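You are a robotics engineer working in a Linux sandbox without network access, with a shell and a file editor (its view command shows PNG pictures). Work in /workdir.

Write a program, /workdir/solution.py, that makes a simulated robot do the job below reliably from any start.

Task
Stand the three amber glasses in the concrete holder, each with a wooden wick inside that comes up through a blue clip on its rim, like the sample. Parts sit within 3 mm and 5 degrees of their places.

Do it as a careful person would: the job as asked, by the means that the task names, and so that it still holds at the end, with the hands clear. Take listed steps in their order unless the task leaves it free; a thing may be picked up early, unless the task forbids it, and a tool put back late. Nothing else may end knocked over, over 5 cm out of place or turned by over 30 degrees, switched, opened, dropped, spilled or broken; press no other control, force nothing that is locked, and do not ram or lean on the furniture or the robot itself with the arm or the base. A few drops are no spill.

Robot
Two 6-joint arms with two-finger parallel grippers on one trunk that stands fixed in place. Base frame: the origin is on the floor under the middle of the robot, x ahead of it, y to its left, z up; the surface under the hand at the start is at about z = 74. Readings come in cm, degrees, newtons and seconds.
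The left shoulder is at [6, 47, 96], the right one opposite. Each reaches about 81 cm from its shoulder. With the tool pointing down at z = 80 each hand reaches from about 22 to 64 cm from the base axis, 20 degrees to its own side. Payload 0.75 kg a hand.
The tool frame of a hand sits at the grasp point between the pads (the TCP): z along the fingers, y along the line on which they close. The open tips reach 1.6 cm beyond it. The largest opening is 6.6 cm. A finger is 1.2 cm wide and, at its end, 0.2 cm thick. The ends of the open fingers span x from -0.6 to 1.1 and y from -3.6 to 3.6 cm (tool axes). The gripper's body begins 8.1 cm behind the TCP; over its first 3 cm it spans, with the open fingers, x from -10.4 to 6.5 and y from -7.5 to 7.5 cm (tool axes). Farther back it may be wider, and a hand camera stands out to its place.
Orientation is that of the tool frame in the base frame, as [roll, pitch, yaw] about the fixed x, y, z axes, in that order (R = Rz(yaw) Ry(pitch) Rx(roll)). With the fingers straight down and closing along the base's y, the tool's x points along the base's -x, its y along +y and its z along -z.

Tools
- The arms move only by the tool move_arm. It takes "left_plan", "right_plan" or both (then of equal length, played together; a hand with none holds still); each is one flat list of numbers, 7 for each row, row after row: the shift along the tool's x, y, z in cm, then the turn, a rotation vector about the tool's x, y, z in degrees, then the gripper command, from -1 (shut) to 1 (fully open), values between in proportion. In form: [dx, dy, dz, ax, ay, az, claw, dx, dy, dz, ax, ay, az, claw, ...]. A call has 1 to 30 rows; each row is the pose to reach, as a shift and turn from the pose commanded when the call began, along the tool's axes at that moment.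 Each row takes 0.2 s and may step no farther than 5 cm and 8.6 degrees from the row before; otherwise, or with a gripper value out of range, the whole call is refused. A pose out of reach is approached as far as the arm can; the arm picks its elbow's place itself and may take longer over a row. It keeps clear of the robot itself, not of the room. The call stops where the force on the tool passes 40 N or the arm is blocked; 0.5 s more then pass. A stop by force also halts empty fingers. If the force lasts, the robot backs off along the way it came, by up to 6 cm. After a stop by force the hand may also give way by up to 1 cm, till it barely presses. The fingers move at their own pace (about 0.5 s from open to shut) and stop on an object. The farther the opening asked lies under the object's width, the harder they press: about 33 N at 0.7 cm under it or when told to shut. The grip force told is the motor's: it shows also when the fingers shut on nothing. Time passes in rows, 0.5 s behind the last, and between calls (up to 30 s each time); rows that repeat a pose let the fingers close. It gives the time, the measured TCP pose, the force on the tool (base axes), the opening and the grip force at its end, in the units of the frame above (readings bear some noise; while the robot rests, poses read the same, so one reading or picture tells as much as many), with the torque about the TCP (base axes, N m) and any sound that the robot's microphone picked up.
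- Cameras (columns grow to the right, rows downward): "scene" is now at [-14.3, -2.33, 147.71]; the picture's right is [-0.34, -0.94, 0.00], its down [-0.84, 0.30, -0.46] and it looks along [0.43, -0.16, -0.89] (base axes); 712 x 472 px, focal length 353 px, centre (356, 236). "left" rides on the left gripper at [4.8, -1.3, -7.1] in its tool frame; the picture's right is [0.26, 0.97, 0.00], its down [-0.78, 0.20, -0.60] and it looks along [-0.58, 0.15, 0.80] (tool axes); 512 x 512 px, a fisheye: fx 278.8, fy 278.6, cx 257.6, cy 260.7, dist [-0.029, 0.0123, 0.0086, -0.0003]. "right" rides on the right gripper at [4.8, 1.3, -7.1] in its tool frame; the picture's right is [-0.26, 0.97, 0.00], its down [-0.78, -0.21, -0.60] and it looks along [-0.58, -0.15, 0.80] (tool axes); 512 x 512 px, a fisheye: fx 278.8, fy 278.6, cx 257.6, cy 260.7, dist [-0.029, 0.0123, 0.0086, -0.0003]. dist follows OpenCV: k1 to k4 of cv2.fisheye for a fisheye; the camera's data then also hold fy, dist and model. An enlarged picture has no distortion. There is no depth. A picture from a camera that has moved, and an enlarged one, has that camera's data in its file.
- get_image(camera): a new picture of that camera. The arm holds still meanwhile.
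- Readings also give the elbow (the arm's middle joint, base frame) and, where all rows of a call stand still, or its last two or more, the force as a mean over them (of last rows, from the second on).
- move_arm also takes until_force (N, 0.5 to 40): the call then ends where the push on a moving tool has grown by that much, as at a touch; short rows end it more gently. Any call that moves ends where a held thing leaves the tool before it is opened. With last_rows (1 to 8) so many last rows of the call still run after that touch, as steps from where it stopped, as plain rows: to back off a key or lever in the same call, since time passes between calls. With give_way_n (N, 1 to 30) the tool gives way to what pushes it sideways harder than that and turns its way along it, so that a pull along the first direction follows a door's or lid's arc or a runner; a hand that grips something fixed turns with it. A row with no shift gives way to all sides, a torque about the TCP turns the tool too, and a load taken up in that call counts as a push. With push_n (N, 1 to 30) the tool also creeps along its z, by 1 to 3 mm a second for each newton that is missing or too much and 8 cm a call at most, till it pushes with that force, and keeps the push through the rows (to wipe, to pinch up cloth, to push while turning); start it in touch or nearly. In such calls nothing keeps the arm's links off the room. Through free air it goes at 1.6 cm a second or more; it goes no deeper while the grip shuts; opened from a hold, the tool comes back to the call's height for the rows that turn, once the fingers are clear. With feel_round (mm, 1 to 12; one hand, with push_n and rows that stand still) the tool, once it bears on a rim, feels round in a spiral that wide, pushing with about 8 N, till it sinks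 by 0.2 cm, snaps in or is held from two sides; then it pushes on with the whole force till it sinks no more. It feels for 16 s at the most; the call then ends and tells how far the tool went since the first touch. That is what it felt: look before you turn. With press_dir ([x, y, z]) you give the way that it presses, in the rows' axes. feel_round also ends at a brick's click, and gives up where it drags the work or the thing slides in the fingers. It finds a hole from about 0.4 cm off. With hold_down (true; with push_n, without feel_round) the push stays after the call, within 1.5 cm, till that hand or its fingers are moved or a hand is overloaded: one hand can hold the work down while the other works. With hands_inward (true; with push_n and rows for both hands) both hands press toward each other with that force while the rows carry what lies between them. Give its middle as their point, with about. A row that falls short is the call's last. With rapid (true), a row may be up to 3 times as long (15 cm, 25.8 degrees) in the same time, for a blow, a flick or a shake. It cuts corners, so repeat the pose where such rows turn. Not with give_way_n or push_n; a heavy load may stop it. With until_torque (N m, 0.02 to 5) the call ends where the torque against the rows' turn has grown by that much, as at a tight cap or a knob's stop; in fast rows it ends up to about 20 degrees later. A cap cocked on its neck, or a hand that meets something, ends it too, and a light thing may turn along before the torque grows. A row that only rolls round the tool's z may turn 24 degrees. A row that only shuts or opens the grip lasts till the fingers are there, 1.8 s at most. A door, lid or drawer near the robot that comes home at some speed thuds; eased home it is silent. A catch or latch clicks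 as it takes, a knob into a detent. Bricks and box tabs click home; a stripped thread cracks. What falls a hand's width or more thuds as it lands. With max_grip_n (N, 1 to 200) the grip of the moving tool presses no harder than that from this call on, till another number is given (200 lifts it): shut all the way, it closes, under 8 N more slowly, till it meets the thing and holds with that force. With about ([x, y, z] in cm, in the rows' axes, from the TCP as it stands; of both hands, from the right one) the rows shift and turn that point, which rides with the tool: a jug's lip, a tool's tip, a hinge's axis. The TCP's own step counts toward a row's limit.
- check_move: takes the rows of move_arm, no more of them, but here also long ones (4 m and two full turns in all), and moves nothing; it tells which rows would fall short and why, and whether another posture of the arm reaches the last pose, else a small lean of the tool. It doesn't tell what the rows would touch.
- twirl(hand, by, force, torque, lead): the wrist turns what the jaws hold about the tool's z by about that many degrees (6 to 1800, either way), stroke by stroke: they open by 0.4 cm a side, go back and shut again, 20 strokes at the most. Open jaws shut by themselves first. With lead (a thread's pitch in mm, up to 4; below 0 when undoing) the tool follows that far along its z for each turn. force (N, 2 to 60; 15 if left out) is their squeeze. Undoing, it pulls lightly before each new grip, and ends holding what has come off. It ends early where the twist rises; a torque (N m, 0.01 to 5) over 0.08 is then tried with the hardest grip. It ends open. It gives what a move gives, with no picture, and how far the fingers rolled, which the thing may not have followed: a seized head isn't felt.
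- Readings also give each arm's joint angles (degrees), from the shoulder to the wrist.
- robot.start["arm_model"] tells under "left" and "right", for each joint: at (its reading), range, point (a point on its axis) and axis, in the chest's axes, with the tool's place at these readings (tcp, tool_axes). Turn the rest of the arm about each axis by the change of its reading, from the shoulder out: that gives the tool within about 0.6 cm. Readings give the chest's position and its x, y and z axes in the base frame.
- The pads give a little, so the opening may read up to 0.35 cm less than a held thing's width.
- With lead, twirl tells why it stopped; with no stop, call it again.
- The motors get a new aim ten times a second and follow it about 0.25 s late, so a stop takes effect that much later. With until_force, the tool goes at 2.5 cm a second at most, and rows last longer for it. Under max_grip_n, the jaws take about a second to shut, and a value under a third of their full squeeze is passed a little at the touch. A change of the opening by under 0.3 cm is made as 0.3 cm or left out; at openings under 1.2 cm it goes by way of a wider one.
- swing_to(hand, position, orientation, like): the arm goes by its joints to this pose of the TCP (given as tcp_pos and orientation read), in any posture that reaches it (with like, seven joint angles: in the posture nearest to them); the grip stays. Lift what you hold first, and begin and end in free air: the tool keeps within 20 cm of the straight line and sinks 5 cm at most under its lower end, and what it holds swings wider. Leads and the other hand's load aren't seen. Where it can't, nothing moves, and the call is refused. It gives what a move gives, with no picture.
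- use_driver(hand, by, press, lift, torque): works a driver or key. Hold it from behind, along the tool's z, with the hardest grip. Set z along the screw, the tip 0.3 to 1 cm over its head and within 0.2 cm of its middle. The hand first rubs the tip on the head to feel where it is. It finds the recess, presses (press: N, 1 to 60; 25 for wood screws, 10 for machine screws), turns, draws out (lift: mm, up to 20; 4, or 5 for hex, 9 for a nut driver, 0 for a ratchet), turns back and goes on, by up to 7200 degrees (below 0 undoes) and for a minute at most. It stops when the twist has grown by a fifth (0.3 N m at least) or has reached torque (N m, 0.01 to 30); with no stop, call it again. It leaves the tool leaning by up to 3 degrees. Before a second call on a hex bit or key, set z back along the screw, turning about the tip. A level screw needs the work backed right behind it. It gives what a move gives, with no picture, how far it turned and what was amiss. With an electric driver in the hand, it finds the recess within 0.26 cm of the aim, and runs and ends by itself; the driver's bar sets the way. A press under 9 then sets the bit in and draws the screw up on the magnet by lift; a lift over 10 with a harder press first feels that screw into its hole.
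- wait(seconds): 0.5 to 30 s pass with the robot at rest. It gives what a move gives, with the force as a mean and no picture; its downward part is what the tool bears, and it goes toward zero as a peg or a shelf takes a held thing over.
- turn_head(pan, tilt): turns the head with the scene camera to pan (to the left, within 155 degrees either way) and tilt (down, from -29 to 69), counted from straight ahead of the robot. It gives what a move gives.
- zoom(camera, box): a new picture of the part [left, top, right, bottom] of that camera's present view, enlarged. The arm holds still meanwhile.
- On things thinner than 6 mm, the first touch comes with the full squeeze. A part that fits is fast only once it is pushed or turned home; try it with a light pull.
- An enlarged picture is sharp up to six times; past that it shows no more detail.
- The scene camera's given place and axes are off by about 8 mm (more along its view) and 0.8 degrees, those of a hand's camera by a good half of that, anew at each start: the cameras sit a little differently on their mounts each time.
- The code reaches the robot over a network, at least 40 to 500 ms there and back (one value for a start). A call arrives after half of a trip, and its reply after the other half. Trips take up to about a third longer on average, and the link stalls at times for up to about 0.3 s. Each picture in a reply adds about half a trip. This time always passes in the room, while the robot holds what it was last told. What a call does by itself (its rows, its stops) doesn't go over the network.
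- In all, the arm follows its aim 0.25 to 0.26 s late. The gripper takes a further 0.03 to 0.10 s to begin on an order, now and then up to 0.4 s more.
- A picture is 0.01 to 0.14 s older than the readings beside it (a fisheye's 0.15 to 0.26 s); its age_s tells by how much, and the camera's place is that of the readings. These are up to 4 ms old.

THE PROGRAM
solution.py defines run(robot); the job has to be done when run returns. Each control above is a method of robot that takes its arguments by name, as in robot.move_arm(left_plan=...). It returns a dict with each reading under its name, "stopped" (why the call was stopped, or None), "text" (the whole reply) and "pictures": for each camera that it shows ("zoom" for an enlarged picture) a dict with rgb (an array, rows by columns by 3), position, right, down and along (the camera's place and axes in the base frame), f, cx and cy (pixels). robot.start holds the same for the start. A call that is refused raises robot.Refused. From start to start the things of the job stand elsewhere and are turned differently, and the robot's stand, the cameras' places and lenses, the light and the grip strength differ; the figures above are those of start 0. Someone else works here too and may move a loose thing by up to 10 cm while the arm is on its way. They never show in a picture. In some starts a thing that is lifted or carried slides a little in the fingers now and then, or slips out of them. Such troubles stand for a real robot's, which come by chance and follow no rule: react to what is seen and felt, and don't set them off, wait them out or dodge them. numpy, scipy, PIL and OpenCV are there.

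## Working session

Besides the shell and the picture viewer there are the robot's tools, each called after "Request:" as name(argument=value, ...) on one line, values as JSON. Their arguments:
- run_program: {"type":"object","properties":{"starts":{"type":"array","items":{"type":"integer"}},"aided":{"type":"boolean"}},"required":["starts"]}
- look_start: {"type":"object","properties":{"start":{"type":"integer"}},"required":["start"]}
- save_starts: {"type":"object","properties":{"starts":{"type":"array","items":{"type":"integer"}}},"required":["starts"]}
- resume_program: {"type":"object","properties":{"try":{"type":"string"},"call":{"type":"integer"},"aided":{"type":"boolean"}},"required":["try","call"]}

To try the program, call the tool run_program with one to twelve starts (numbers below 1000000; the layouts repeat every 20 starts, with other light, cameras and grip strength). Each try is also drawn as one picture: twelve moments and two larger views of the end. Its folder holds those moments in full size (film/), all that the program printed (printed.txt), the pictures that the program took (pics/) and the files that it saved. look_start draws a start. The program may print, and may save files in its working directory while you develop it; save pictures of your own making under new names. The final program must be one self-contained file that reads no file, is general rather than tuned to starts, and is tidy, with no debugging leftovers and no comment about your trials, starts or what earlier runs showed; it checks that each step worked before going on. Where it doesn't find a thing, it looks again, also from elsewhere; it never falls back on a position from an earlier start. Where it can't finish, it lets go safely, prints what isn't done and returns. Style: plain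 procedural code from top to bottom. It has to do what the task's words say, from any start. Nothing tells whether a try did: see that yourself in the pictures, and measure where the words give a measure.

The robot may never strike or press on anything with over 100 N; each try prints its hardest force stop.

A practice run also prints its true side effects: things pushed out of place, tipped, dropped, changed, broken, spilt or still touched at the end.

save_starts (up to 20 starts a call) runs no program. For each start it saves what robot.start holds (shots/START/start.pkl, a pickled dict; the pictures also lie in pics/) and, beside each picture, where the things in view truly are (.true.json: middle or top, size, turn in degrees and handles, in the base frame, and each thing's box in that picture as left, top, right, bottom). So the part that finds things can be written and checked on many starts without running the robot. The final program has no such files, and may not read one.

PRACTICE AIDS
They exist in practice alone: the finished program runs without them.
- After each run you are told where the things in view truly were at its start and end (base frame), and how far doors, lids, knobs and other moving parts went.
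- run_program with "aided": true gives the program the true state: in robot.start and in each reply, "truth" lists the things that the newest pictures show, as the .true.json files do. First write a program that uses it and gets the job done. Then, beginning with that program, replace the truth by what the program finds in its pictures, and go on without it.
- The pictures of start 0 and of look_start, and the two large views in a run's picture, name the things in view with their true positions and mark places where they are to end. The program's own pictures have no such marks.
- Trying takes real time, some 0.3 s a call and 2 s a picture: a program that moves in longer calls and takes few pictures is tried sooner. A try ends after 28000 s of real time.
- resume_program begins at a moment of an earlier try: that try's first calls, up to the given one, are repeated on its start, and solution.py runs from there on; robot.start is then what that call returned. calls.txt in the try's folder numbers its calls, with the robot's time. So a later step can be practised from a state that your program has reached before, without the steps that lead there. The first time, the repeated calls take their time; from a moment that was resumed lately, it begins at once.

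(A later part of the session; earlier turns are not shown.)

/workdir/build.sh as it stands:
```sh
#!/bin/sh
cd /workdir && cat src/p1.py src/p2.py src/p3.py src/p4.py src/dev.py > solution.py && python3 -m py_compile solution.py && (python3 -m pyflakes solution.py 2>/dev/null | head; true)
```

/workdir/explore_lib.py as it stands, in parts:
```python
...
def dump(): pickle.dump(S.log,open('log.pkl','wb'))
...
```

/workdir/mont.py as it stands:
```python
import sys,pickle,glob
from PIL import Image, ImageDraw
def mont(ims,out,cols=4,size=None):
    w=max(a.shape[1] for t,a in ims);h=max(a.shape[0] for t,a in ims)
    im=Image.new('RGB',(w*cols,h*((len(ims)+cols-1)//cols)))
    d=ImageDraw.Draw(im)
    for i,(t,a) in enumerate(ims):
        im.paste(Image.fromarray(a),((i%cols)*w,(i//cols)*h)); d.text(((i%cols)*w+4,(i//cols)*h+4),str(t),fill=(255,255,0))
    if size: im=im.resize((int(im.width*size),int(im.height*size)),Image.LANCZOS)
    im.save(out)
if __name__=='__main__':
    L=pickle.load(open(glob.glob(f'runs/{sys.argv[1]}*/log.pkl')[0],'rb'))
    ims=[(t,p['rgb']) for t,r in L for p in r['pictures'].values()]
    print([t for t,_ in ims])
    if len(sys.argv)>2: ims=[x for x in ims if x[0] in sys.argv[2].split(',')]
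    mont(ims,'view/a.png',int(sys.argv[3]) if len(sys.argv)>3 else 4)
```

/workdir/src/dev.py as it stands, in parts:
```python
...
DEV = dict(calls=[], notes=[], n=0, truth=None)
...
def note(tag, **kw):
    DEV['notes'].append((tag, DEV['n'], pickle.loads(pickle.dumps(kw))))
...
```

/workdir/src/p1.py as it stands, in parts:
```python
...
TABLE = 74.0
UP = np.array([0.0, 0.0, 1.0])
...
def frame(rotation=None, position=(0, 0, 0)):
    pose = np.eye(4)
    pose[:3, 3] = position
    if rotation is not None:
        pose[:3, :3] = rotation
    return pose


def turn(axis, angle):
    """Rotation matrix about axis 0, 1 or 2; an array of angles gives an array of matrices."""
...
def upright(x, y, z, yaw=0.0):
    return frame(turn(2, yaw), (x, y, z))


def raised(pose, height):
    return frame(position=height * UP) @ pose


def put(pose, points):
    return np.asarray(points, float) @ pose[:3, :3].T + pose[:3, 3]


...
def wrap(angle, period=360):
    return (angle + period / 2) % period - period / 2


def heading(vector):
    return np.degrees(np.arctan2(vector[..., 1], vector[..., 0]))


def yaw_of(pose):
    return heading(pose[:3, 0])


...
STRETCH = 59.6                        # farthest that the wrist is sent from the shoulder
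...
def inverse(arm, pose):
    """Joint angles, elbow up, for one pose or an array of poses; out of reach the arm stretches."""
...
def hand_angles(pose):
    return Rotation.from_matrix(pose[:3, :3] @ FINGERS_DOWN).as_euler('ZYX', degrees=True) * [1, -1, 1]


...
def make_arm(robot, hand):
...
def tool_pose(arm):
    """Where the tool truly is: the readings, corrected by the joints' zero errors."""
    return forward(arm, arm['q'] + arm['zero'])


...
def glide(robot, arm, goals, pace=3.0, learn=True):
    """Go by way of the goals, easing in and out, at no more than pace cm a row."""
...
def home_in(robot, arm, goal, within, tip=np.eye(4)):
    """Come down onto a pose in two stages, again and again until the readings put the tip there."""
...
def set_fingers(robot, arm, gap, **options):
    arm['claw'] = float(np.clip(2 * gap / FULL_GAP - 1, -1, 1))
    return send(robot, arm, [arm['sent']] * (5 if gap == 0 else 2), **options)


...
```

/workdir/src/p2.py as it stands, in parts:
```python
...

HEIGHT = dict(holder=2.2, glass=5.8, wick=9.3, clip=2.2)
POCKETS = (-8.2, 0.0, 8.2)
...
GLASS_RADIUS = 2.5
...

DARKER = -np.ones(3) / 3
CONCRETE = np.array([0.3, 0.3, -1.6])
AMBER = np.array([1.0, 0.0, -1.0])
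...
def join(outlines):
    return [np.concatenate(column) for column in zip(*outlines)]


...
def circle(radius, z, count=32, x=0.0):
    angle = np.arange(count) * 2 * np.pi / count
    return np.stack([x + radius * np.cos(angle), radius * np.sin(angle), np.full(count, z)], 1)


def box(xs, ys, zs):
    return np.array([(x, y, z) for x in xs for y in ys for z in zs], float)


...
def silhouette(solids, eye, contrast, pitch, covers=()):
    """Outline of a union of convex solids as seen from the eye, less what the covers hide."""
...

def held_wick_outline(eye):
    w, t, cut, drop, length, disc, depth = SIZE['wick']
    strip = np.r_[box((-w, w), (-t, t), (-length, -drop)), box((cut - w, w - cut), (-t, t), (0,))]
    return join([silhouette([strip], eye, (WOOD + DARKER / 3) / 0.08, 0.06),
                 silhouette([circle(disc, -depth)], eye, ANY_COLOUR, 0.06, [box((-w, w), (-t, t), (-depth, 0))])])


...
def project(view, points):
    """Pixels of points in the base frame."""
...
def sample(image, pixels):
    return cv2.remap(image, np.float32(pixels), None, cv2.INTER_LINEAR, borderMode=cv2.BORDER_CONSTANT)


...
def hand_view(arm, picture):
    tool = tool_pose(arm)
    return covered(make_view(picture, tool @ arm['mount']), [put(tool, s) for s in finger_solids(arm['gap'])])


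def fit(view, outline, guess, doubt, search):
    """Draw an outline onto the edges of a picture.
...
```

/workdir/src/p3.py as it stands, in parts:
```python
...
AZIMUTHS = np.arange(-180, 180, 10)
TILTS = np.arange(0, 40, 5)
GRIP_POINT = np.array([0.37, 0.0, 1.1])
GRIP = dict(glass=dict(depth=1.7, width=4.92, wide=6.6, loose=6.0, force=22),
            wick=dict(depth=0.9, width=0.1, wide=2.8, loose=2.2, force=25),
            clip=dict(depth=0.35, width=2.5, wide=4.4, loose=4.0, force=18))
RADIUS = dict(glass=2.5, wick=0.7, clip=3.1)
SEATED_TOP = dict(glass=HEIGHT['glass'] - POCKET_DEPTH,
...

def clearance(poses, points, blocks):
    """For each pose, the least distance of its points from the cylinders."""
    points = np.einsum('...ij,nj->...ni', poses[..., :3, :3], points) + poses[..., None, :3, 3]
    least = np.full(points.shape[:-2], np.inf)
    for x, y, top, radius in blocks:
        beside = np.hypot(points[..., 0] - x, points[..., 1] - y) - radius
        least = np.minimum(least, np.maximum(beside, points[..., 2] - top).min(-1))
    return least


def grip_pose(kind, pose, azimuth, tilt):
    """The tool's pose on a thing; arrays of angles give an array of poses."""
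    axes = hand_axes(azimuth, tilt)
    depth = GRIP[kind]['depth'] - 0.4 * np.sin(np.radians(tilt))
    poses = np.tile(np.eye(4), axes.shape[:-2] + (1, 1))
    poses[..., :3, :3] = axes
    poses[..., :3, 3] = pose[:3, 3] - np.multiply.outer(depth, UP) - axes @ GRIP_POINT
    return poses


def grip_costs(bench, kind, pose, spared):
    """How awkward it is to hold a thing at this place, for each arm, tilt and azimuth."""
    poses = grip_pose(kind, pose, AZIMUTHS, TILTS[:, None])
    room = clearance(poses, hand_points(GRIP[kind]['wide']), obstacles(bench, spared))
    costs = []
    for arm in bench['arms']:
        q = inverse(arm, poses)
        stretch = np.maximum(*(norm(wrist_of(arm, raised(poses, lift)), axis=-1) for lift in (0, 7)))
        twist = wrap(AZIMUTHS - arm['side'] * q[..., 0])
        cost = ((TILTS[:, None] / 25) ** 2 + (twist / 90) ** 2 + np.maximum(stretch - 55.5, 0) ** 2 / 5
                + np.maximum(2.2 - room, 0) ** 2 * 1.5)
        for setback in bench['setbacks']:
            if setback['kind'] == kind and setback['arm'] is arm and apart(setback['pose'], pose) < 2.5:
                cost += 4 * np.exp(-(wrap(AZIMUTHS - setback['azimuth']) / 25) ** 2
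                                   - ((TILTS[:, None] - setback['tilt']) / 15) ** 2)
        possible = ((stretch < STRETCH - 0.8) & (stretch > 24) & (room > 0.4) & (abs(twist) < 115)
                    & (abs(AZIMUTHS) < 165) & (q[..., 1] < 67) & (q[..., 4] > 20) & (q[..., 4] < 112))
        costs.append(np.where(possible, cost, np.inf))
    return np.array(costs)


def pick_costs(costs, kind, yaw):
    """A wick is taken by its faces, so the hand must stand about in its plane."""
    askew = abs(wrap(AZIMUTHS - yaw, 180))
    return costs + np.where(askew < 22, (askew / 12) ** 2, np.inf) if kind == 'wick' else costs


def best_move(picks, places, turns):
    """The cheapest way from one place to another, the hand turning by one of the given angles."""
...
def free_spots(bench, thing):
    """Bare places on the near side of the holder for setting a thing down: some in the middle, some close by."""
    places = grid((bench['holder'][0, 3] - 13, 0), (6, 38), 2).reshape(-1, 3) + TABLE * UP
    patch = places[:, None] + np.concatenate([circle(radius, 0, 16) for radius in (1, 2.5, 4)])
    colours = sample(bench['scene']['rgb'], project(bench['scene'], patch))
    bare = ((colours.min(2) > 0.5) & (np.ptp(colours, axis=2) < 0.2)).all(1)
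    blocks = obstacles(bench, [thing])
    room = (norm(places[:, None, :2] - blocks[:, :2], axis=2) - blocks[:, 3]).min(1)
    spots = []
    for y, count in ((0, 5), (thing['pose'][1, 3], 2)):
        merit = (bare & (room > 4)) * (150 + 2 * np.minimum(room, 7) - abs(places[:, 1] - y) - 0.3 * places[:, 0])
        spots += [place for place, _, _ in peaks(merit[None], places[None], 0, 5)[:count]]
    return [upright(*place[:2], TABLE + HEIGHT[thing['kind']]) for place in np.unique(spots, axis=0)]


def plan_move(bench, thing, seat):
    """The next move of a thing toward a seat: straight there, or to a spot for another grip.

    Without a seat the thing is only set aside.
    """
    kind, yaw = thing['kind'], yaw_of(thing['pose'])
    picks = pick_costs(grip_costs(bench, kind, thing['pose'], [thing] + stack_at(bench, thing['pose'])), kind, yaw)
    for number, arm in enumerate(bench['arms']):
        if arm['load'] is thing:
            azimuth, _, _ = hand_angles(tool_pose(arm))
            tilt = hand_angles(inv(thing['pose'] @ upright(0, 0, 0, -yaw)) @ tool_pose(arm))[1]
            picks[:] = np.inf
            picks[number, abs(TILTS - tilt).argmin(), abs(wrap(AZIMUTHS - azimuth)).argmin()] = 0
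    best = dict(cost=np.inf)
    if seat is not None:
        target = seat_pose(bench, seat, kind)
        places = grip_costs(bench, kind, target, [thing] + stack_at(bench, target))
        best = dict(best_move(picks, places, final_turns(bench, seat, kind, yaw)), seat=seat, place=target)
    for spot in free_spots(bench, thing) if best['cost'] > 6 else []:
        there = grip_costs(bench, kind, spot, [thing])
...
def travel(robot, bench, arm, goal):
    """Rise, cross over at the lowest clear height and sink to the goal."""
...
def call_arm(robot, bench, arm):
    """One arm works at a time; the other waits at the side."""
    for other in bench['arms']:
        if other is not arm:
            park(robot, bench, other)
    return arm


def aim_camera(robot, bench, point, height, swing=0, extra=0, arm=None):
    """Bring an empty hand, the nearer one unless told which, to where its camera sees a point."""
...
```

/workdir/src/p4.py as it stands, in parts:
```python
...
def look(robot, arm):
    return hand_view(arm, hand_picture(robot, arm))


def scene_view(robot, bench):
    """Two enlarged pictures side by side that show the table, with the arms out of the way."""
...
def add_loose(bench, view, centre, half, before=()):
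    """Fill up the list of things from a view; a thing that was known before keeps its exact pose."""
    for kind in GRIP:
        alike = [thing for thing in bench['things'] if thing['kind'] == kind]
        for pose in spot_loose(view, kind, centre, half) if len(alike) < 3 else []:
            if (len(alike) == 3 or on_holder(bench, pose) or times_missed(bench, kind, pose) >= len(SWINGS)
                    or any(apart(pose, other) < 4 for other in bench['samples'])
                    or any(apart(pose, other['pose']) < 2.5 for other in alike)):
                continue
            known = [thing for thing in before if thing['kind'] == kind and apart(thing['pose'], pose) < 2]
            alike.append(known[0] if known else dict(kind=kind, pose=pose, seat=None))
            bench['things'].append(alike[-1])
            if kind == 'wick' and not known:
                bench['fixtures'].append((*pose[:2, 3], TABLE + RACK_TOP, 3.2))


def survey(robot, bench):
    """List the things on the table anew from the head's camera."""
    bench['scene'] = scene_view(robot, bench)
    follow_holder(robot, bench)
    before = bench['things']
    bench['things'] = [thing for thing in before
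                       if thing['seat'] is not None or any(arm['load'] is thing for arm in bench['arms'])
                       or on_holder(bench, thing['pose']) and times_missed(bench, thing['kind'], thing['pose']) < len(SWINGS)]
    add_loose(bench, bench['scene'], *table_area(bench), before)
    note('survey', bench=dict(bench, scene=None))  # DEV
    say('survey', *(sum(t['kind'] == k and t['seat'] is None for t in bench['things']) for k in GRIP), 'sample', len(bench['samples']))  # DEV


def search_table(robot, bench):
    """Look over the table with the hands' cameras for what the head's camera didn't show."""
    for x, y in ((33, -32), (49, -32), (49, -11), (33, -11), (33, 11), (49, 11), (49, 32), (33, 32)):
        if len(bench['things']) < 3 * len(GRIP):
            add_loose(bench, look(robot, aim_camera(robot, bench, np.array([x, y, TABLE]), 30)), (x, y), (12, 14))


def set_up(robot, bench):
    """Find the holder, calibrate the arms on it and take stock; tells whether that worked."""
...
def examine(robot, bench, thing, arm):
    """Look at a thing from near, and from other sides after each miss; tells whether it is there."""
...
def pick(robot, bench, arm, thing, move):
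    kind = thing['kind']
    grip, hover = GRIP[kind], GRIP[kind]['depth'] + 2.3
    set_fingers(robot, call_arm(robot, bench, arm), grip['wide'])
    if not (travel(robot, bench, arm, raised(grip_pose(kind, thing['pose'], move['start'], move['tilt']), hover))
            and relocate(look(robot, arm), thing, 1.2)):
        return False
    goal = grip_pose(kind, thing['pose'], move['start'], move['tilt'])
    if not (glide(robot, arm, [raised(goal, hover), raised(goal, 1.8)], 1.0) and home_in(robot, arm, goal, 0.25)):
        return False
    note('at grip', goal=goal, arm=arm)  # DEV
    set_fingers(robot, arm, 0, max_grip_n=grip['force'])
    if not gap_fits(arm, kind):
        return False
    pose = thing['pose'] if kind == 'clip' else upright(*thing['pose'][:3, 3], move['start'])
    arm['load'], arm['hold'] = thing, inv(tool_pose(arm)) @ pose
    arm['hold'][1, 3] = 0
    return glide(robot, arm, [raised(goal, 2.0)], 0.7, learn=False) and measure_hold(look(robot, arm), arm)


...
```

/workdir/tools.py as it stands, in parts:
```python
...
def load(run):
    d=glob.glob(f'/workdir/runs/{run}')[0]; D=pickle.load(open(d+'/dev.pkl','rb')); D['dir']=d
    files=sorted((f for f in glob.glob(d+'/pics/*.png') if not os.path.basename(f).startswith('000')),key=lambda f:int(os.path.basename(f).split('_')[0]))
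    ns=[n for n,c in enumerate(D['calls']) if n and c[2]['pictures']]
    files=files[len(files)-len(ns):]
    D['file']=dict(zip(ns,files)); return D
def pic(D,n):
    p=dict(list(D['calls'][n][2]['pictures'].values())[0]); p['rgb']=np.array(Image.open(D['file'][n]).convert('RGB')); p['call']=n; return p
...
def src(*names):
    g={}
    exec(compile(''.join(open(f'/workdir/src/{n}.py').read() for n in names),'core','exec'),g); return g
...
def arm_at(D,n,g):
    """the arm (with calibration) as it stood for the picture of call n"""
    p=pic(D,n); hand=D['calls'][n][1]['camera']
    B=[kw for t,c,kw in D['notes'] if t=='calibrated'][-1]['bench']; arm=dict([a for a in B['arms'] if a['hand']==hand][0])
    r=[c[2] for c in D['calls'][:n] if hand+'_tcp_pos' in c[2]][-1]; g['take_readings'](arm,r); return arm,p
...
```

View /workdir/view/a.png

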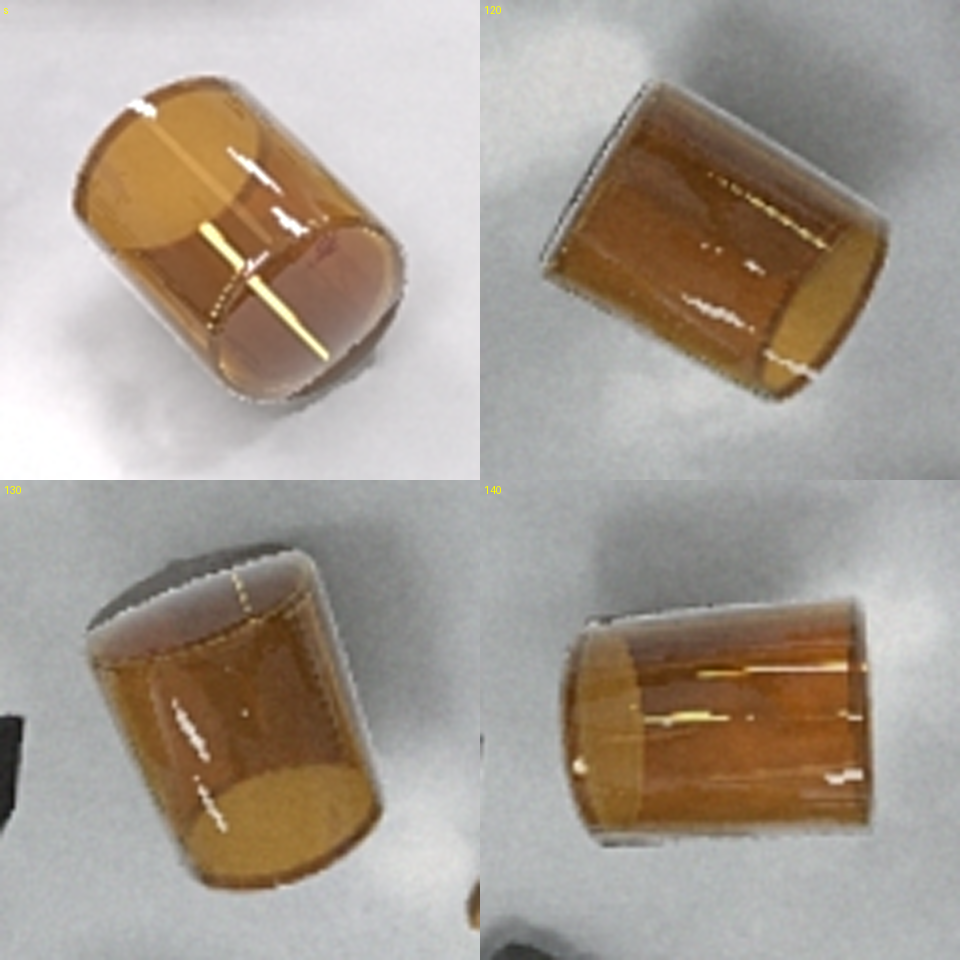

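```bash
cd /workdir; mkdir -p old/v2; cp src/*.py old/v2/; python3 - <<'E'
import re
def sub(f,a,b,n=1):
    s=open(f).read(); assert s.count(a)>=1,(f,a); assert n!=1 or s.count(a)==1,(f,a,s.count(a)); open(f,'w').write(s.replace(a,b))
p2,p3,p4='src/p2.py','src/p3.py','src/p4.py'
sub(p2,"HEIGHT = dict(holder=2.2, glass=5.8, wick=9.3, clip=2.2)","KINDS = ('glass', 'wick', 'clip')\nHEIGHT = dict(holder=2.2, glass=5.8, wick=9.3, clip=2.2, fallen=5.0)")
sub(p2,"DARKER = -np","""# A fallen glass has its mouth toward +x; this is the glass's own frame in it.
LYING = frame(turn(1, 90), (HEIGHT['glass'] / 2, 0, -GLASS_RADIUS))

DARKER = -np""")
sub(p2,"def held_wick_outline","""def glass_solid():
    return np.r_[circle(GLASS_RADIUS, 0, 24), circle(GLASS_RADIUS, -HEIGHT['glass'], 24)]


def fallen_outline(eye):
    return silhouette([put(LYING, glass_solid())], eye, AMBER / 0.22, 0.12)


def held_wick_outline""")
sub(p3,"TILTS = np.arange(0, 40, 5)","""TILTS = np.r_[-40, 0:40:5, 50]
STEEP = (TILTS[:, None] < 0) | (TILTS[:, None] > 35)   # going from one to the other stands a fallen glass up""")
sub(p3,"loose=4.0, force=18))","loose=4.0, force=18),\n            fallen=dict(depth=2.5, width=4.92, wide=6.6, loose=6.3, force=22))")
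sub(p3,"clip=3.1)","clip=3.1, fallen=3.8)")
sub(p3,"    depth = GRIP[kind]['depth'] - 0.4 * np.sin(np.radians(tilt))","    depth = GRIP[kind]['depth'] - 0.4 * abs(np.sin(np.radians(tilt)))")
sub(p4,"for kind in GRIP","for kind in KINDS",0)
sub(p4,"for k in GRIP","for k in KINDS",0)
sub(p4,"3 * len(GRIP)","3 * len(KINDS)")
E
cat > t_cov.py <<'E'
from tools import *
g=src('p1','p2','p3'); globals().update(g)
D=load('019_start118')
B=[kw for t,c,kw in D['notes'] if t=='survey'][2]['bench']
print([(t['kind'],t['pose'][:3,3].round(),t['seat']) for t in B['things']],B['fixtures'])
B['things']=[t for t in B['things'] if t['kind']!='glass' or t['seat'] is not None]
B['setbacks']=[]
for x in (58,50,42,34,28):
    row=[]
    for y in (35,25,15,5,-5,-15,-25,-35):
        c=grip_costs(B,'fallen',upright(x,y,79),[])
        ok=np.isfinite(c[:,0]).any(0)|np.roll(np.isfinite(c[:,-1]).any(0),18)
        ok2=np.isfinite(c[:,1:-1]).any((0,1)); ok2=ok2|np.roll(ok2,18)
        s=grip_costs(B,'glass',upright(x,y,78.6),[])
        row.append('%2d/%2d %s%s'%(ok.sum(),ok2.sum(),''.join('-+'[int(np.isfinite(s[a,0]).any())] for a in (0,1)),''.join('-+'[int(np.isfinite(s[a,-1]).any())] for a in (0,1))))
    print(x,' | '.join(row))
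E
python3 t_cov.py
```

```text
[('glass', array([50., -5., 81.]), 0), ('glass', array([50.,  3., 81.]), 1), ('glass', array([46., 26., 80.]), None), ('wick', array([ 46., -16.,  84.]), None), ('wick', array([ 48., -24.,  84.]), None), ('wick', array([ 47., -20.,  84.]), None), ('clip', array([ 47., -38.,  76.]), None), ('clip', array([40., 11., 76.]), None), ('clip', array([ 38., -14.,  76.]), None)] [(np.float64(45.943815725924885), np.float64(37.59999999999911), 85.2, 3.3), (np.float64(45.943815725924885), np.float64(37.59999999999911), 75.5, 8), (np.float64(45.89563621725763), np.float64(-15.628607575117936), 75.8, 3.2), (np.float64(47.66554575375878), np.float64(-23.734797307721042), 75.8, 3.2), (np.float64(46.768961883907416), np.float64(-19.68581006893624), 75.8, 3.2)]
58  8/36 +-+- | 15/36 +-+- |  6/24 +-+- |  0/ 0 ---- |  0/ 2 ---- |  4/28 -+-+ |  7/36 -+-+ | 21/36 -+-+
50  2/ 0 +--- | 14/36 +-+- |  0/ 0 ---- |  0/ 0 ---- |  0/ 0 ---- |  0/ 0 ---- |  2/ 8 -+-+ | 10/14 -+-+
42  6/12 +-+- | 24/36 +-+- | 10/12 +-++ |  8/24 +-+- |  9/30 -+++ |  7/14 -+++ | 11/24 -+-+ | 22/22 -+-+
34 13/36 +-+- | 26/36 +-+- | 36/36 +-++ | 30/36 ++++ | 29/36 ++++ |  9/12 -+-+ | 25/36 -+-+ | 26/36 -+-+
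28 23/36 +-+- | 26/36 +-+- | 34/36 +-++ | 34/36 ++++ | 34/36 ++++ | 34/36 -+++ | 26/36 -+-+ | 23/36 -+-+
```

```bash
cd /workdir; cat > ed.py <<'E'
def sub(f,a,b,n=1):
    f='/workdir/src/%s.py'%f
    s=open(f).read(); assert s.count(a)>=1,(f,a); assert n!=1 or s.count(a)==1,(f,a,s.count(a)); open(f,'w').write(s.replace(a,b))
E
python3 - <<'E'
from ed import sub
sub('p3','''def clearance(poses, points, blocks):
    """For each pose, the least distance of its points from the cylinders."""
    points = np.einsum('...ij,nj->...ni', poses[..., :3, :3], points) + poses[..., None, :3, 3]
''','''def put_all(poses, points):
    return np.einsum('...ij,nj->...ni', poses[..., :3, :3], points) + poses[..., None, :3, 3]


def bare(bench, points):
    """For each point, whether the head's camera shows bare table under it."""
    pixels = project(bench['scene'], points * [1, 1, 0] + TABLE * UP)
    colours = sample(bench['scene']['rgb'], pixels.reshape(len(pixels), -1, 2)).reshape(points.shape)
    return (colours.min(-1) > 0.5) & (np.ptp(colours, axis=-1) < 0.2)


def clearance(poses, points, blocks):
    """For each pose, the least distance of its points from the cylinders."""
    points = put_all(poses, points)
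''')
sub('p3','''    costs = []
    for arm in bench['arms']:
        q = inverse(arm, poses)''','''    corners = put_all(poses, box((-10.4, 6.8), (-3, 0, 3), (-6.4, -8.1, -11)))
    allowed = ~STEEP | (kind == 'fallen') & (bare(bench, corners) | (corners[..., 2] > TABLE + 8)).all(-1)
    costs = []
    for arm in bench['arms']:
        q = inverse(arm, poses)''')
sub('p3',"possible = ((stretch < STRETCH - 0.8)","possible = (allowed & (stretch < STRETCH - 0.8)")
sub('p3','''    """A wick is taken by its faces, so the hand must stand about in its plane."""
    askew = abs(wrap(AZIMUTHS - yaw, 180))
''','''    """A wick is taken by its faces; a fallen glass by its sides, and a steep hand leans toward its mouth."""
    askew = abs(wrap(AZIMUTHS - yaw, 180))
    if kind == 'fallen':
        wrong_end = STEEP & (TILTS[:, None] * np.cos(np.radians(AZIMUTHS - yaw)) > 0)
        return np.where((askew > 8) | wrong_end, np.inf, costs)
''')
sub('p3','''    colours = sample(bench['scene']['rgb'], project(bench['scene'], patch))
    bare = ((colours.min(2) > 0.5) & (np.ptp(colours, axis=2) < 0.2)).all(1)
''','')
sub('p3','''    spots = []
    for y, count''','''    free, spots = bare(bench, patch).all(1) & (room > 4), []
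    for y, count''')
sub('p3',"merit = (bare & (room > 4)) * (","merit = free * (")
sub('p3','''def plan_move(bench, thing, seat):''','''def plan_rescue(bench, thing):
    """A fallen glass is stood up on a free spot, or first laid there in a handier way."""
    yaw = yaw_of(thing['pose'])
    picks = pick_costs(grip_costs(bench, 'fallen', thing['pose'], [thing]), 'fallen', yaw)
    moves = [dict(cost=np.inf)]
    for spot in free_spots(bench, thing):
        lying = grip_costs(bench, 'fallen', spot, [thing])
        standing = np.where(STEEP, lying[:, ::-1], np.inf)
        moves.append(dict(best_move(picks, standing, AZIMUTHS), place=upright(*spot[:2, 3], TABLE + HEIGHT['glass']), stand=True))
        for angle in AZIMUTHS[::2]:
            first = best_move(picks, lying, [angle])
            then = best_move(pick_costs(lying, 'fallen', yaw + angle), standing, AZIMUTHS)
            moves.append(dict(first, cost=first['cost'] + 5 + then['cost'], place=spot))
    return dict(min(moves, key=lambda move: move['cost']), seat=None)


def plan_move(bench, thing, seat):''')
sub('p3','''    kind, yaw = thing['kind'], yaw_of(thing['pose'])
    picks = pick_costs(grip_costs(bench, kind, thing['pose'], [thing] + stack_at''','''    kind, yaw = thing['kind'], yaw_of(thing['pose'])
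    if kind == 'fallen' and not any(arm['load'] is thing for arm in bench['arms']):
        return plan_rescue(bench, thing)
    picks = pick_costs(grip_costs(bench, kind, thing['pose'], [thing] + stack_at''')
sub('p3','''            azimuth, _, _ = hand_angles(tool_pose(arm))
            tilt = hand_angles(inv(thing['pose'] @ upright(0, 0, 0, -yaw)) @ tool_pose(arm))[1]
''','''            azimuth, tilt = hand_angles(tool_pose(arm))[0], hand_angles(inv(arm['hold']))[1]
''')
sub('p4','''    pose = thing['pose'] if kind == 'clip' else upright(*thing['pose'][:3, 3], move['start'])
    arm['load'], arm['hold'] = thing, inv(tool_pose(arm)) @ pose
''','''    squared = 0 if kind == 'clip' else wrap(move['start'] - yaw_of(thing['pose']), 180)
    pose = upright(*thing['pose'][:3, 3], yaw_of(thing['pose']) + squared) if kind != 'clip' else thing['pose']
    arm['load'], arm['hold'] = thing, inv(tool_pose(arm)) @ pose
''')
sub('p4','''    kind = thing['kind']
    yaw = yaw_of(thing['pose']) + move['end'] - hand_angles(tool_pose(arm))[0]
''','''    if move.get('stand'):
        thing['kind'], arm['hold'] = 'glass', arm['hold'] @ LYING
    kind = thing['kind']
    yaw = move['end'] - hand_angles(inv(arm['hold']))[0]
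''')
E
cat > src/lay.py <<'E'

# experiment: lay the glasses on their sides and picture them from all round
def lay_down(robot, bench, thing, rng):
    arm = aim_camera(robot, bench, thing['pose'][:3, 3], 17)
    if not examine(robot, bench, thing, arm): return False
    picks = np.where(STEEP, grip_costs(bench, 'fallen', raised(thing['pose'], -0.4), [thing]), np.inf)
    moves = []
    for spot in free_spots(bench, dict(thing, kind='fallen')):
        there = grip_costs(bench, 'fallen', spot, [thing])[:, ::-1]
        moves.append(dict(best_move(picks, there + rng.uniform(0, 8, there.shape), AZIMUTHS), place=spot))
    move = min(moves, key=lambda m: m['cost'])
    if move['cost'] == np.inf: print('cannot lay'); return False
    arm = call_arm(robot, bench, bench['arms'][move['arm']])
    goal = grip_pose('fallen', raised(thing['pose'], -0.4), move['start'], move['tilt'])
    travel(robot, bench, arm, raised(goal, 5)); home_in(robot, arm, goal, 0.25)
    set_fingers(robot, arm, 0, max_grip_n=22)
    arm['load'], arm['hold'] = thing, inv(tool_pose(arm)) @ thing['pose']
    end = grip_pose('fallen', move['place'], move['end'], 10 - move['tilt'])
    glide(robot, arm, [raised(goal, 2)], 0.7, learn=False)
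    travel(robot, bench, arm, raised(end, 2)); home_in(robot, arm, raised(end, 0.4), 0.3); glide(robot, arm, [end], 0.5, learn=False)
    z = (tool_pose(arm) @ arm['hold'])[:3, 2]
    set_fingers(robot, arm, 6.6); arm['load'] = None
    glide(robot, arm, [raised(end, 5.5)], 0.8, learn=False)
    thing.update(kind='fallen', pose=upright(*move['place'][:3, 3], heading(z)))
    print(DEV['n'], 'laid', arm['hand'], move['tilt'], move['start'], move['end'], thing['pose'][:2, 3], round(heading(z)))
    return True

def _run(robot):
    bench = dict(arms=[make_arm(robot, hand) for hand in ('left', 'right')], things=[], fixtures=[], samples=[],
                 misses=[], setbacks=[], scene_shift=np.zeros(3))
    set_up(robot, bench); rng = np.random.default_rng(int(abs(robot.start['left_tcp_pos'][0]) * 100))
    for thing in [t for t in bench['things'] if t['kind'] == 'glass']:
        if not lay_down(robot, bench, thing, rng): continue
        for swing, extra, height in ((0, 10, 17), (50, 10, 17), (-50, 10, 17), (90, 30, 13), (-90, 30, 13), (0, 35, 13)):
            arm = aim_camera(robot, bench, thing['pose'][:3, 3] - 2 * UP, height, swing, extra)
            v = look(robot, arm)
            note('lying', pose=thing['pose'], call=v['call'])
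    scene_view(robot, bench); note('scene', bench=dict(bench, scene=None))
E
cat src/p1.py src/p2.py src/p3.py src/p4.py src/dev.py src/lay.py > solution.py; python3 -m py_compile solution.py
```

```text
(no output)
```

Request:
run_program(starts=[3,8,10,14], aided=true)

```text
start 3: the program ran to its end; ended at 403 s after 134 calls; force stops 0; side effects: none; picture: runs/020_start3/film.png
truly, at the start (base frame, cm): amber glass middle [52.2, 38.1, 76.9], turned -1.0 degrees; wooden wick middle [45.0, -7.9, 79.4], turned -80.0 degrees; blue centring clip middle [35.2, 6.2, 75.1], turned 21.0 degrees; amber glass middle [42.8, 35.1, 76.9], turned -147.0 degrees; wooden wick middle [45.2, -12.1, 79.4], turned -100.0 degrees; blue centring clip middle [37.4, -23.0, 75.1], turned 69.0 degrees; amber glass middle [34.6, 35.7, 76.9], turned -168.0 degrees; wooden wick middle [45.3, -16.3, 79.4], turned -73.0 degrees; blue centring clip middle [34.8, -2.1, 75.1], turned -104.0 degrees; wick rack middle [45.2, -12.1, 74.9], turned -88.0 degrees; glued sample middle [43.4, 48.5, 79.5], turned -97.0 degrees; grey concrete holder middle [50.5, 13.0, 75.1], turned -90.0 degrees; desk socket switch middle [62.3, -15.5, 77.0], turned to 12.0 degrees (shut -12.0, open 12.0); green felt pad middle [63.0, 25.0, 75.1]; warming table plug middle [62.6, -19.7, 78.0], turned 90.0 degrees; gift box lid middle [65.0, 44.5, 77.1], turned 86.0 degrees
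truly, at the end (base frame, cm): amber glass middle [36.9, 16.1, 76.5], turned 0.0 degrees; wooden wick middle [45.0, -7.9, 79.4], turned -80.0 degrees; blue centring clip middle [35.2, 6.2, 75.1], turned 21.0 degrees; amber glass middle [35.4, -10.2, 76.5], turned 180.0 degrees; wooden wick middle [45.2, -12.1, 79.4], turned -100.0 degrees; blue centring clip middle [37.4, -23.0, 75.1], turned 69.0 degrees; amber glass middle [37.5, 27.8, 76.5], turned 90.0 degrees; wooden wick middle [45.3, -16.3, 79.4], turned -73.0 degrees; blue centring clip middle [34.8, -2.1, 75.1], turned -104.0 degrees; glued sample middle [43.4, 48.5, 79.5], turned -97.0 degrees; gift box lid middle [65.0, 44.5, 77.1], turned 86.0 degrees; brown gift box middle [65.0, 44.5, 75.7], turned 86.0 degrees; wick rack middle [45.2, -12.1, 74.9], turned -88.0 degrees; black bottle cap middle [71.0, 31.0, 83.2], turned 74.0 degrees; grey concrete holder middle [50.5, 13.0, 75.1], turned -90.0 degrees; green felt pad middle [63.0, 25.0, 75.1]
truly, parts that move: desk socket switch turns from -12 (shut) to 12 (open) degrees: 12 at the start, 12 to 12 on the way, 12 at the end
49 laid left -40 -140 -90.0 [35.25 16.  ] 90
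81 laid left -40 90 0.0 [37.25 28.  ] 180
113 laid left -40 -10 -90.0 [ 35.25 -10.  ] 90
calls 134 cpu 12

start 8: the program ran to its end; ended at 230 s after 77 calls; force stops 0; side effects: none; picture: runs/020_start8/film.png
truly, at the start (base frame, cm): amber glass middle [48.4, 21.7, 76.9], turned -141.0 degrees; wooden wick middle [38.9, -15.8, 79.4], turned -78.0 degrees; blue centring clip middle [35.1, 6.6, 75.1], turned -174.0 degrees; amber glass middle [32.8, 13.7, 76.9], turned -97.0 degrees; wooden wick middle [39.2, -20.0, 79.4], turned -98.0 degrees; blue centring clip middle [33.5, -3.8, 75.1], turned 87.0 degrees; amber glass middle [31.5, 21.6, 76.9], turned -153.0 degrees; wooden wick middle [39.5, -24.2, 79.4], turned -71.0 degrees; blue centring clip middle [30.4, -14.1, 75.1], turned 168.0 degrees; wick rack middle [39.2, -20.0, 74.9], turned -86.0 degrees; grey concrete holder middle [45.5, 3.0, 75.1], turned -90.0 degrees; glued sample middle [33.8, 35.0, 79.5], turned -110.0 degrees; desk socket switch middle [57.3, -25.5, 77.0], turned to 12.0 degrees (shut -12.0, open 12.0); warming table plug middle [57.6, -29.7, 78.0], turned 90.0 degrees; green felt pad middle [58.0, 15.0, 75.1]; black bottle cap middle [66.0, 21.0, 83.2], turned 74.0 degrees
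truly, at the end (base frame, cm): amber glass middle [48.4, 21.7, 76.9], turned -141.0 degrees; wooden wick middle [38.9, -15.8, 79.4], turned -78.0 degrees; blue centring clip middle [35.1, 6.6, 75.1], turned -174.0 degrees; amber glass middle [37.1, -33.6, 76.5], turned 40.0 degrees; wooden wick middle [39.2, -20.0, 79.4], turned -98.0 degrees; blue centring clip middle [33.5, -3.8, 75.1], turned 87.0 degrees; amber glass middle [31.5, 21.6, 76.9], turned -153.0 degrees; wooden wick middle [39.5, -24.2, 79.4], turned -71.0 degrees; blue centring clip middle [30.4, -14.1, 75.1], turned 168.0 degrees; glued sample middle [33.8, 35.0, 79.5], turned -110.0 degrees; wick rack middle [39.2, -20.0, 74.9], turned -86.0 degrees; warming table plug middle [57.6, -29.7, 78.0], turned 90.0 degrees; gift box lid middle [60.0, 34.5, 77.1], turned 86.0 degrees; desk socket switch middle [57.3, -25.5, 77.0], turned to 12.0 degrees (shut -12.0, open 12.0); brown gift box middle [60.0, 34.5, 75.7], turned 86.0 degrees; black bottle cap middle [66.0, 21.0, 83.2], turned 74.0 degrees
truly, parts that move: desk socket switch turns from -12 (shut) to 12 (open) degrees: 12 at the start, 12 to 12 on the way, 12 at the end
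50 laid right 50 90 -50.0 [ 36.41 -34.  ] -50
cannot lay
cannot lay
calls 77 cpu 12

start 10: the program ran to its end; ended at 384 s after 129 calls; force stops 0; side effects: none; picture: runs/020_start10/film.png
truly, at the start (base frame, cm): amber glass middle [33.6, 37.3, 76.9], turned -165.0 degrees; wooden wick middle [50.1, -15.1, 79.4], turned -92.0 degrees; blue centring clip middle [36.0, -7.6, 75.1], turned 60.0 degrees; amber glass middle [28.5, 14.1, 76.9], turned 89.0 degrees; wooden wick middle [49.4, -19.2, 79.4], turned -112.0 degrees; blue centring clip middle [35.2, -16.9, 75.1], turned 66.0 degrees; amber glass middle [34.4, 22.6, 76.9], turned 19.0 degrees; wooden wick middle [48.7, -23.4, 79.4], turned -85.0 degrees; blue centring clip middle [39.8, -32.8, 75.1], turned 170.0 degrees; grey concrete holder middle [45.5, 3.0, 75.1], turned -90.0 degrees; glued sample middle [44.7, 31.4, 79.5], turned -91.0 degrees; wick rack middle [49.4, -19.2, 74.9], turned -100.0 degrees; green felt pad middle [58.0, 15.0, 75.1]; black bottle cap middle [66.0, 21.0, 83.2], turned 74.0 degrees; desk socket switch middle [57.3, -25.5, 77.0], turned to 12.0 degrees (shut -12.0, open 12.0); warming table plug middle [57.6, -29.7, 78.0], turned 90.0 degrees
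truly, at the end (base frame, cm): amber glass middle [30.4, 28.2, 76.5], turned -130.0 degrees; wooden wick middle [50.1, -15.1, 79.4], turned -92.0 degrees; blue centring clip middle [36.0, -7.6, 75.1], turned 60.0 degrees; amber glass middle [30.0, 0.3, 76.5], turned -30.0 degrees; wooden wick middle [49.4, -19.2, 79.4], turned -112.0 degrees; blue centring clip middle [35.2, -16.9, 75.1], turned 66.0 degrees; amber glass middle [36.7, 9.9, 76.5], turned -40.0 degrees; wooden wick middle [48.7, -23.4, 79.4], turned -85.0 degrees; blue centring clip middle [39.8, -32.8, 75.1], turned 170.0 degrees; glued sample middle [44.7, 31.4, 79.5], turned -91.0 degrees; warming table plug middle [57.6, -29.7, 78.0], turned 90.0 degrees; gift box lid middle [60.0, 34.5, 77.1], turned 86.0 degrees; brown gift box middle [60.0, 34.5, 75.7], turned 86.0 degrees; desk socket switch middle [57.3, -25.5, 77.0], turned to 12.0 degrees (shut -12.0, open 12.0); wick rack middle [49.4, -19.2, 74.9], turned -100.0 degrees; black bottle cap middle [66.0, 21.0, 83.2], turned 74.0 degrees
truly, parts that move: desk socket switch turns from -12 (shut) to 12 (open) degrees: 12 at the start, 12 to 12 on the way, 12 at the end; brown clothes peg jaw turns from 0 (shut) to 12 (open) degrees: -0 at the start, -0 to -0 on the way, -0 at the end
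47 laid left -40 -60 -120.0 [30.45  0.  ] 59
78 laid left -40 -90 -130.0 [36.45 10.  ] 52
110 laid left 50 -80 -40.0 [30.45 28.  ] -41
calls 129 cpu 12

start 14: the program ran to its end; ended at 302 s after 103 calls; force stops 0; side effects: none; picture: runs/020_start14/film.png
truly, at the start (base frame, cm): amber glass middle [53.5, 21.8, 76.9], turned -135.0 degrees; wooden wick middle [46.4, -20.1, 79.4], turned -65.0 degrees; blue centring clip middle [40.4, 3.5, 75.1], turned 155.0 degrees; amber glass middle [42.6, 21.8, 76.9], turned -37.0 degrees; wooden wick middle [47.7, -24.1, 79.4], turned -85.0 degrees; blue centring clip middle [39.0, -8.2, 75.1], turned 57.0 degrees; amber glass middle [32.1, 18.6, 76.9], turned 7.0 degrees; wooden wick middle [49.0, -28.1, 79.4], turned -58.0 degrees; blue centring clip middle [36.8, -31.3, 75.1], turned -65.0 degrees; wick rack middle [47.7, -24.1, 74.9], turned -73.0 degrees; desk socket switch middle [62.3, -25.5, 77.0], turned to 12.0 degrees (shut -12.0, open 12.0); warming table plug middle [62.6, -29.7, 78.0], turned 90.0 degrees; grey concrete holder middle [50.5, 3.0, 75.1], turned -90.0 degrees
truly, at the end (base frame, cm): amber glass middle [53.5, 21.8, 76.9], turned -135.0 degrees; wooden wick middle [46.4, -20.1, 79.4], turned -65.0 degrees; blue centring clip middle [40.4, 3.5, 75.1], turned 155.0 degrees; amber glass middle [51.4, 28.2, 76.9], turned -22.0 degrees; wooden wick middle [47.7, -24.1, 79.4], turned -85.0 degrees; blue centring clip middle [39.0, -8.2, 75.1], turned 57.0 degrees; amber glass middle [39.7, 14.1, 76.5], turned -20.0 degrees; wooden wick middle [49.0, -28.1, 79.4], turned -58.0 degrees; blue centring clip middle [36.8, -31.3, 75.1], turned -65.0 degrees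; glued sample middle [44.0, 38.0, 79.5], turned -97.0 degrees; wick rack middle [47.7, -24.1, 74.9], turned -73.0 degrees; warming table plug middle [62.6, -29.7, 78.0], turned 90.0 degrees; gift box lid middle [65.0, 34.5, 77.1], turned 86.0 degrees; desk socket switch middle [62.3, -25.5, 77.0], turned to 12.0 degrees (shut -12.0, open 12.0); brown gift box middle [65.0, 34.5, 75.7], turned 86.0 degrees
truly, parts that move: desk socket switch turns from -12 (shut) to 12 (open) degrees: 12 at the start, 12 to 12 on the way, 12 at the end; brown clothes peg jaw turns from 0 (shut) to 12 (open) degrees: -0 at the start, -0 to -0 on the way, -0 at the end
47 laid left 50 -100 -110.0 [40.11 14.  ] -111
81 laid left -40 30 -70.0 [36.11 28.  ] 109
cannot lay
calls 103 cpu 12
```

```bash
cd /workdir; cat > t_l.py <<'E'
from tools import *
g=src('p1','p2','p3'); globals().update(g)
import sys
items=[]
for run in ('020_start3','020_start8','020_start10','020_start14'):
    D=load(run)
    for t,n,kw in D['notes']:
        if t!='lying': continue
        if run=='020_start14' and kw['call']>81: continue
        arm,p=arm_at(D,kw['call'],g); v=hand_view(arm,p)
        items.append((run,kw['call'],v,kw['pose']))
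ims=[]
for run,n,v,pose in items:
    P,q=fit(v,fallen_outline,pose,(1,1,.3,.1,1,10),.6)
    eye=put(inv(P),v['camera'][:3,3])+[0,0,2.5]; ang=np.degrees(np.arccos(eye[0]/norm(eye)))
    c=project(v,put(P,[0,0,-2.5])); m=project(v,put(P,[2.9,0,-2.5]))
    a=np.degrees(np.arctan2(*(m-c)[::-1])); k=40/(v['f']/norm(eye)*2.5)*1.15
    M=cv2.getRotationMatrix2D(tuple(map(float,c)),a,k); M[:,2]+=np.array([85,85])-c
    raw=pic(load(run),n)['rgb']
    ims.append((ang,'%d q%.2f'%(ang,q),cv2.warpAffine(raw,M,(170,170),flags=cv2.INTER_CUBIC)))
    print(run,n,'q %.2f'%q,(P-pose)[:3,3],round(wrap(yaw_of(P)-yaw_of(pose))),round(ang))
ims.sort(key=lambda e:e[0])
mont([e[1:] for e in ims],'view/a.png',8)
pickle.dump(items,open('lying.pkl','wb'),protocol=4) if 0 else None
E
python3 t_l.py | awk 'NR%4==1'
```

```text
020_start3 51 q 0.50 [ 1.54  0.35 -0.33] 1 68
020_start3 62 q 0.61 [ 1.02  0.3  -0.29] 1 60
020_start3 88 q 0.61 [-0.16  0.23 -0.12] 2 87
020_start3 117 q 0.66 [ 0.54  0.8  -0.8 ] 1 115
020_start3 128 q 0.49 [ 0.23 -0.01 -0.26] 1 62
020_start8 58 q 0.56 [ 0.91  0.26 -0.47] 0 119
020_start10 49 q 0.51 [-0.2  -0.   -0.14] 2 73
020_start10 60 q 0.35 [-0.63 -0.18 -0.28] 11 45
020_start10 86 q 0.46 [ 0.26 -0.33 -0.39] 0 64
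020_start10 112 q 0.60 [ 0.41 -0.13 -0.52] 1 121
020_start10 123 q 0.70 [-0.2  -0.36 -0.46] 1 91
020_start14 55 q 0.64 [ 0.13 -0.99 -0.9 ] 1 121
```

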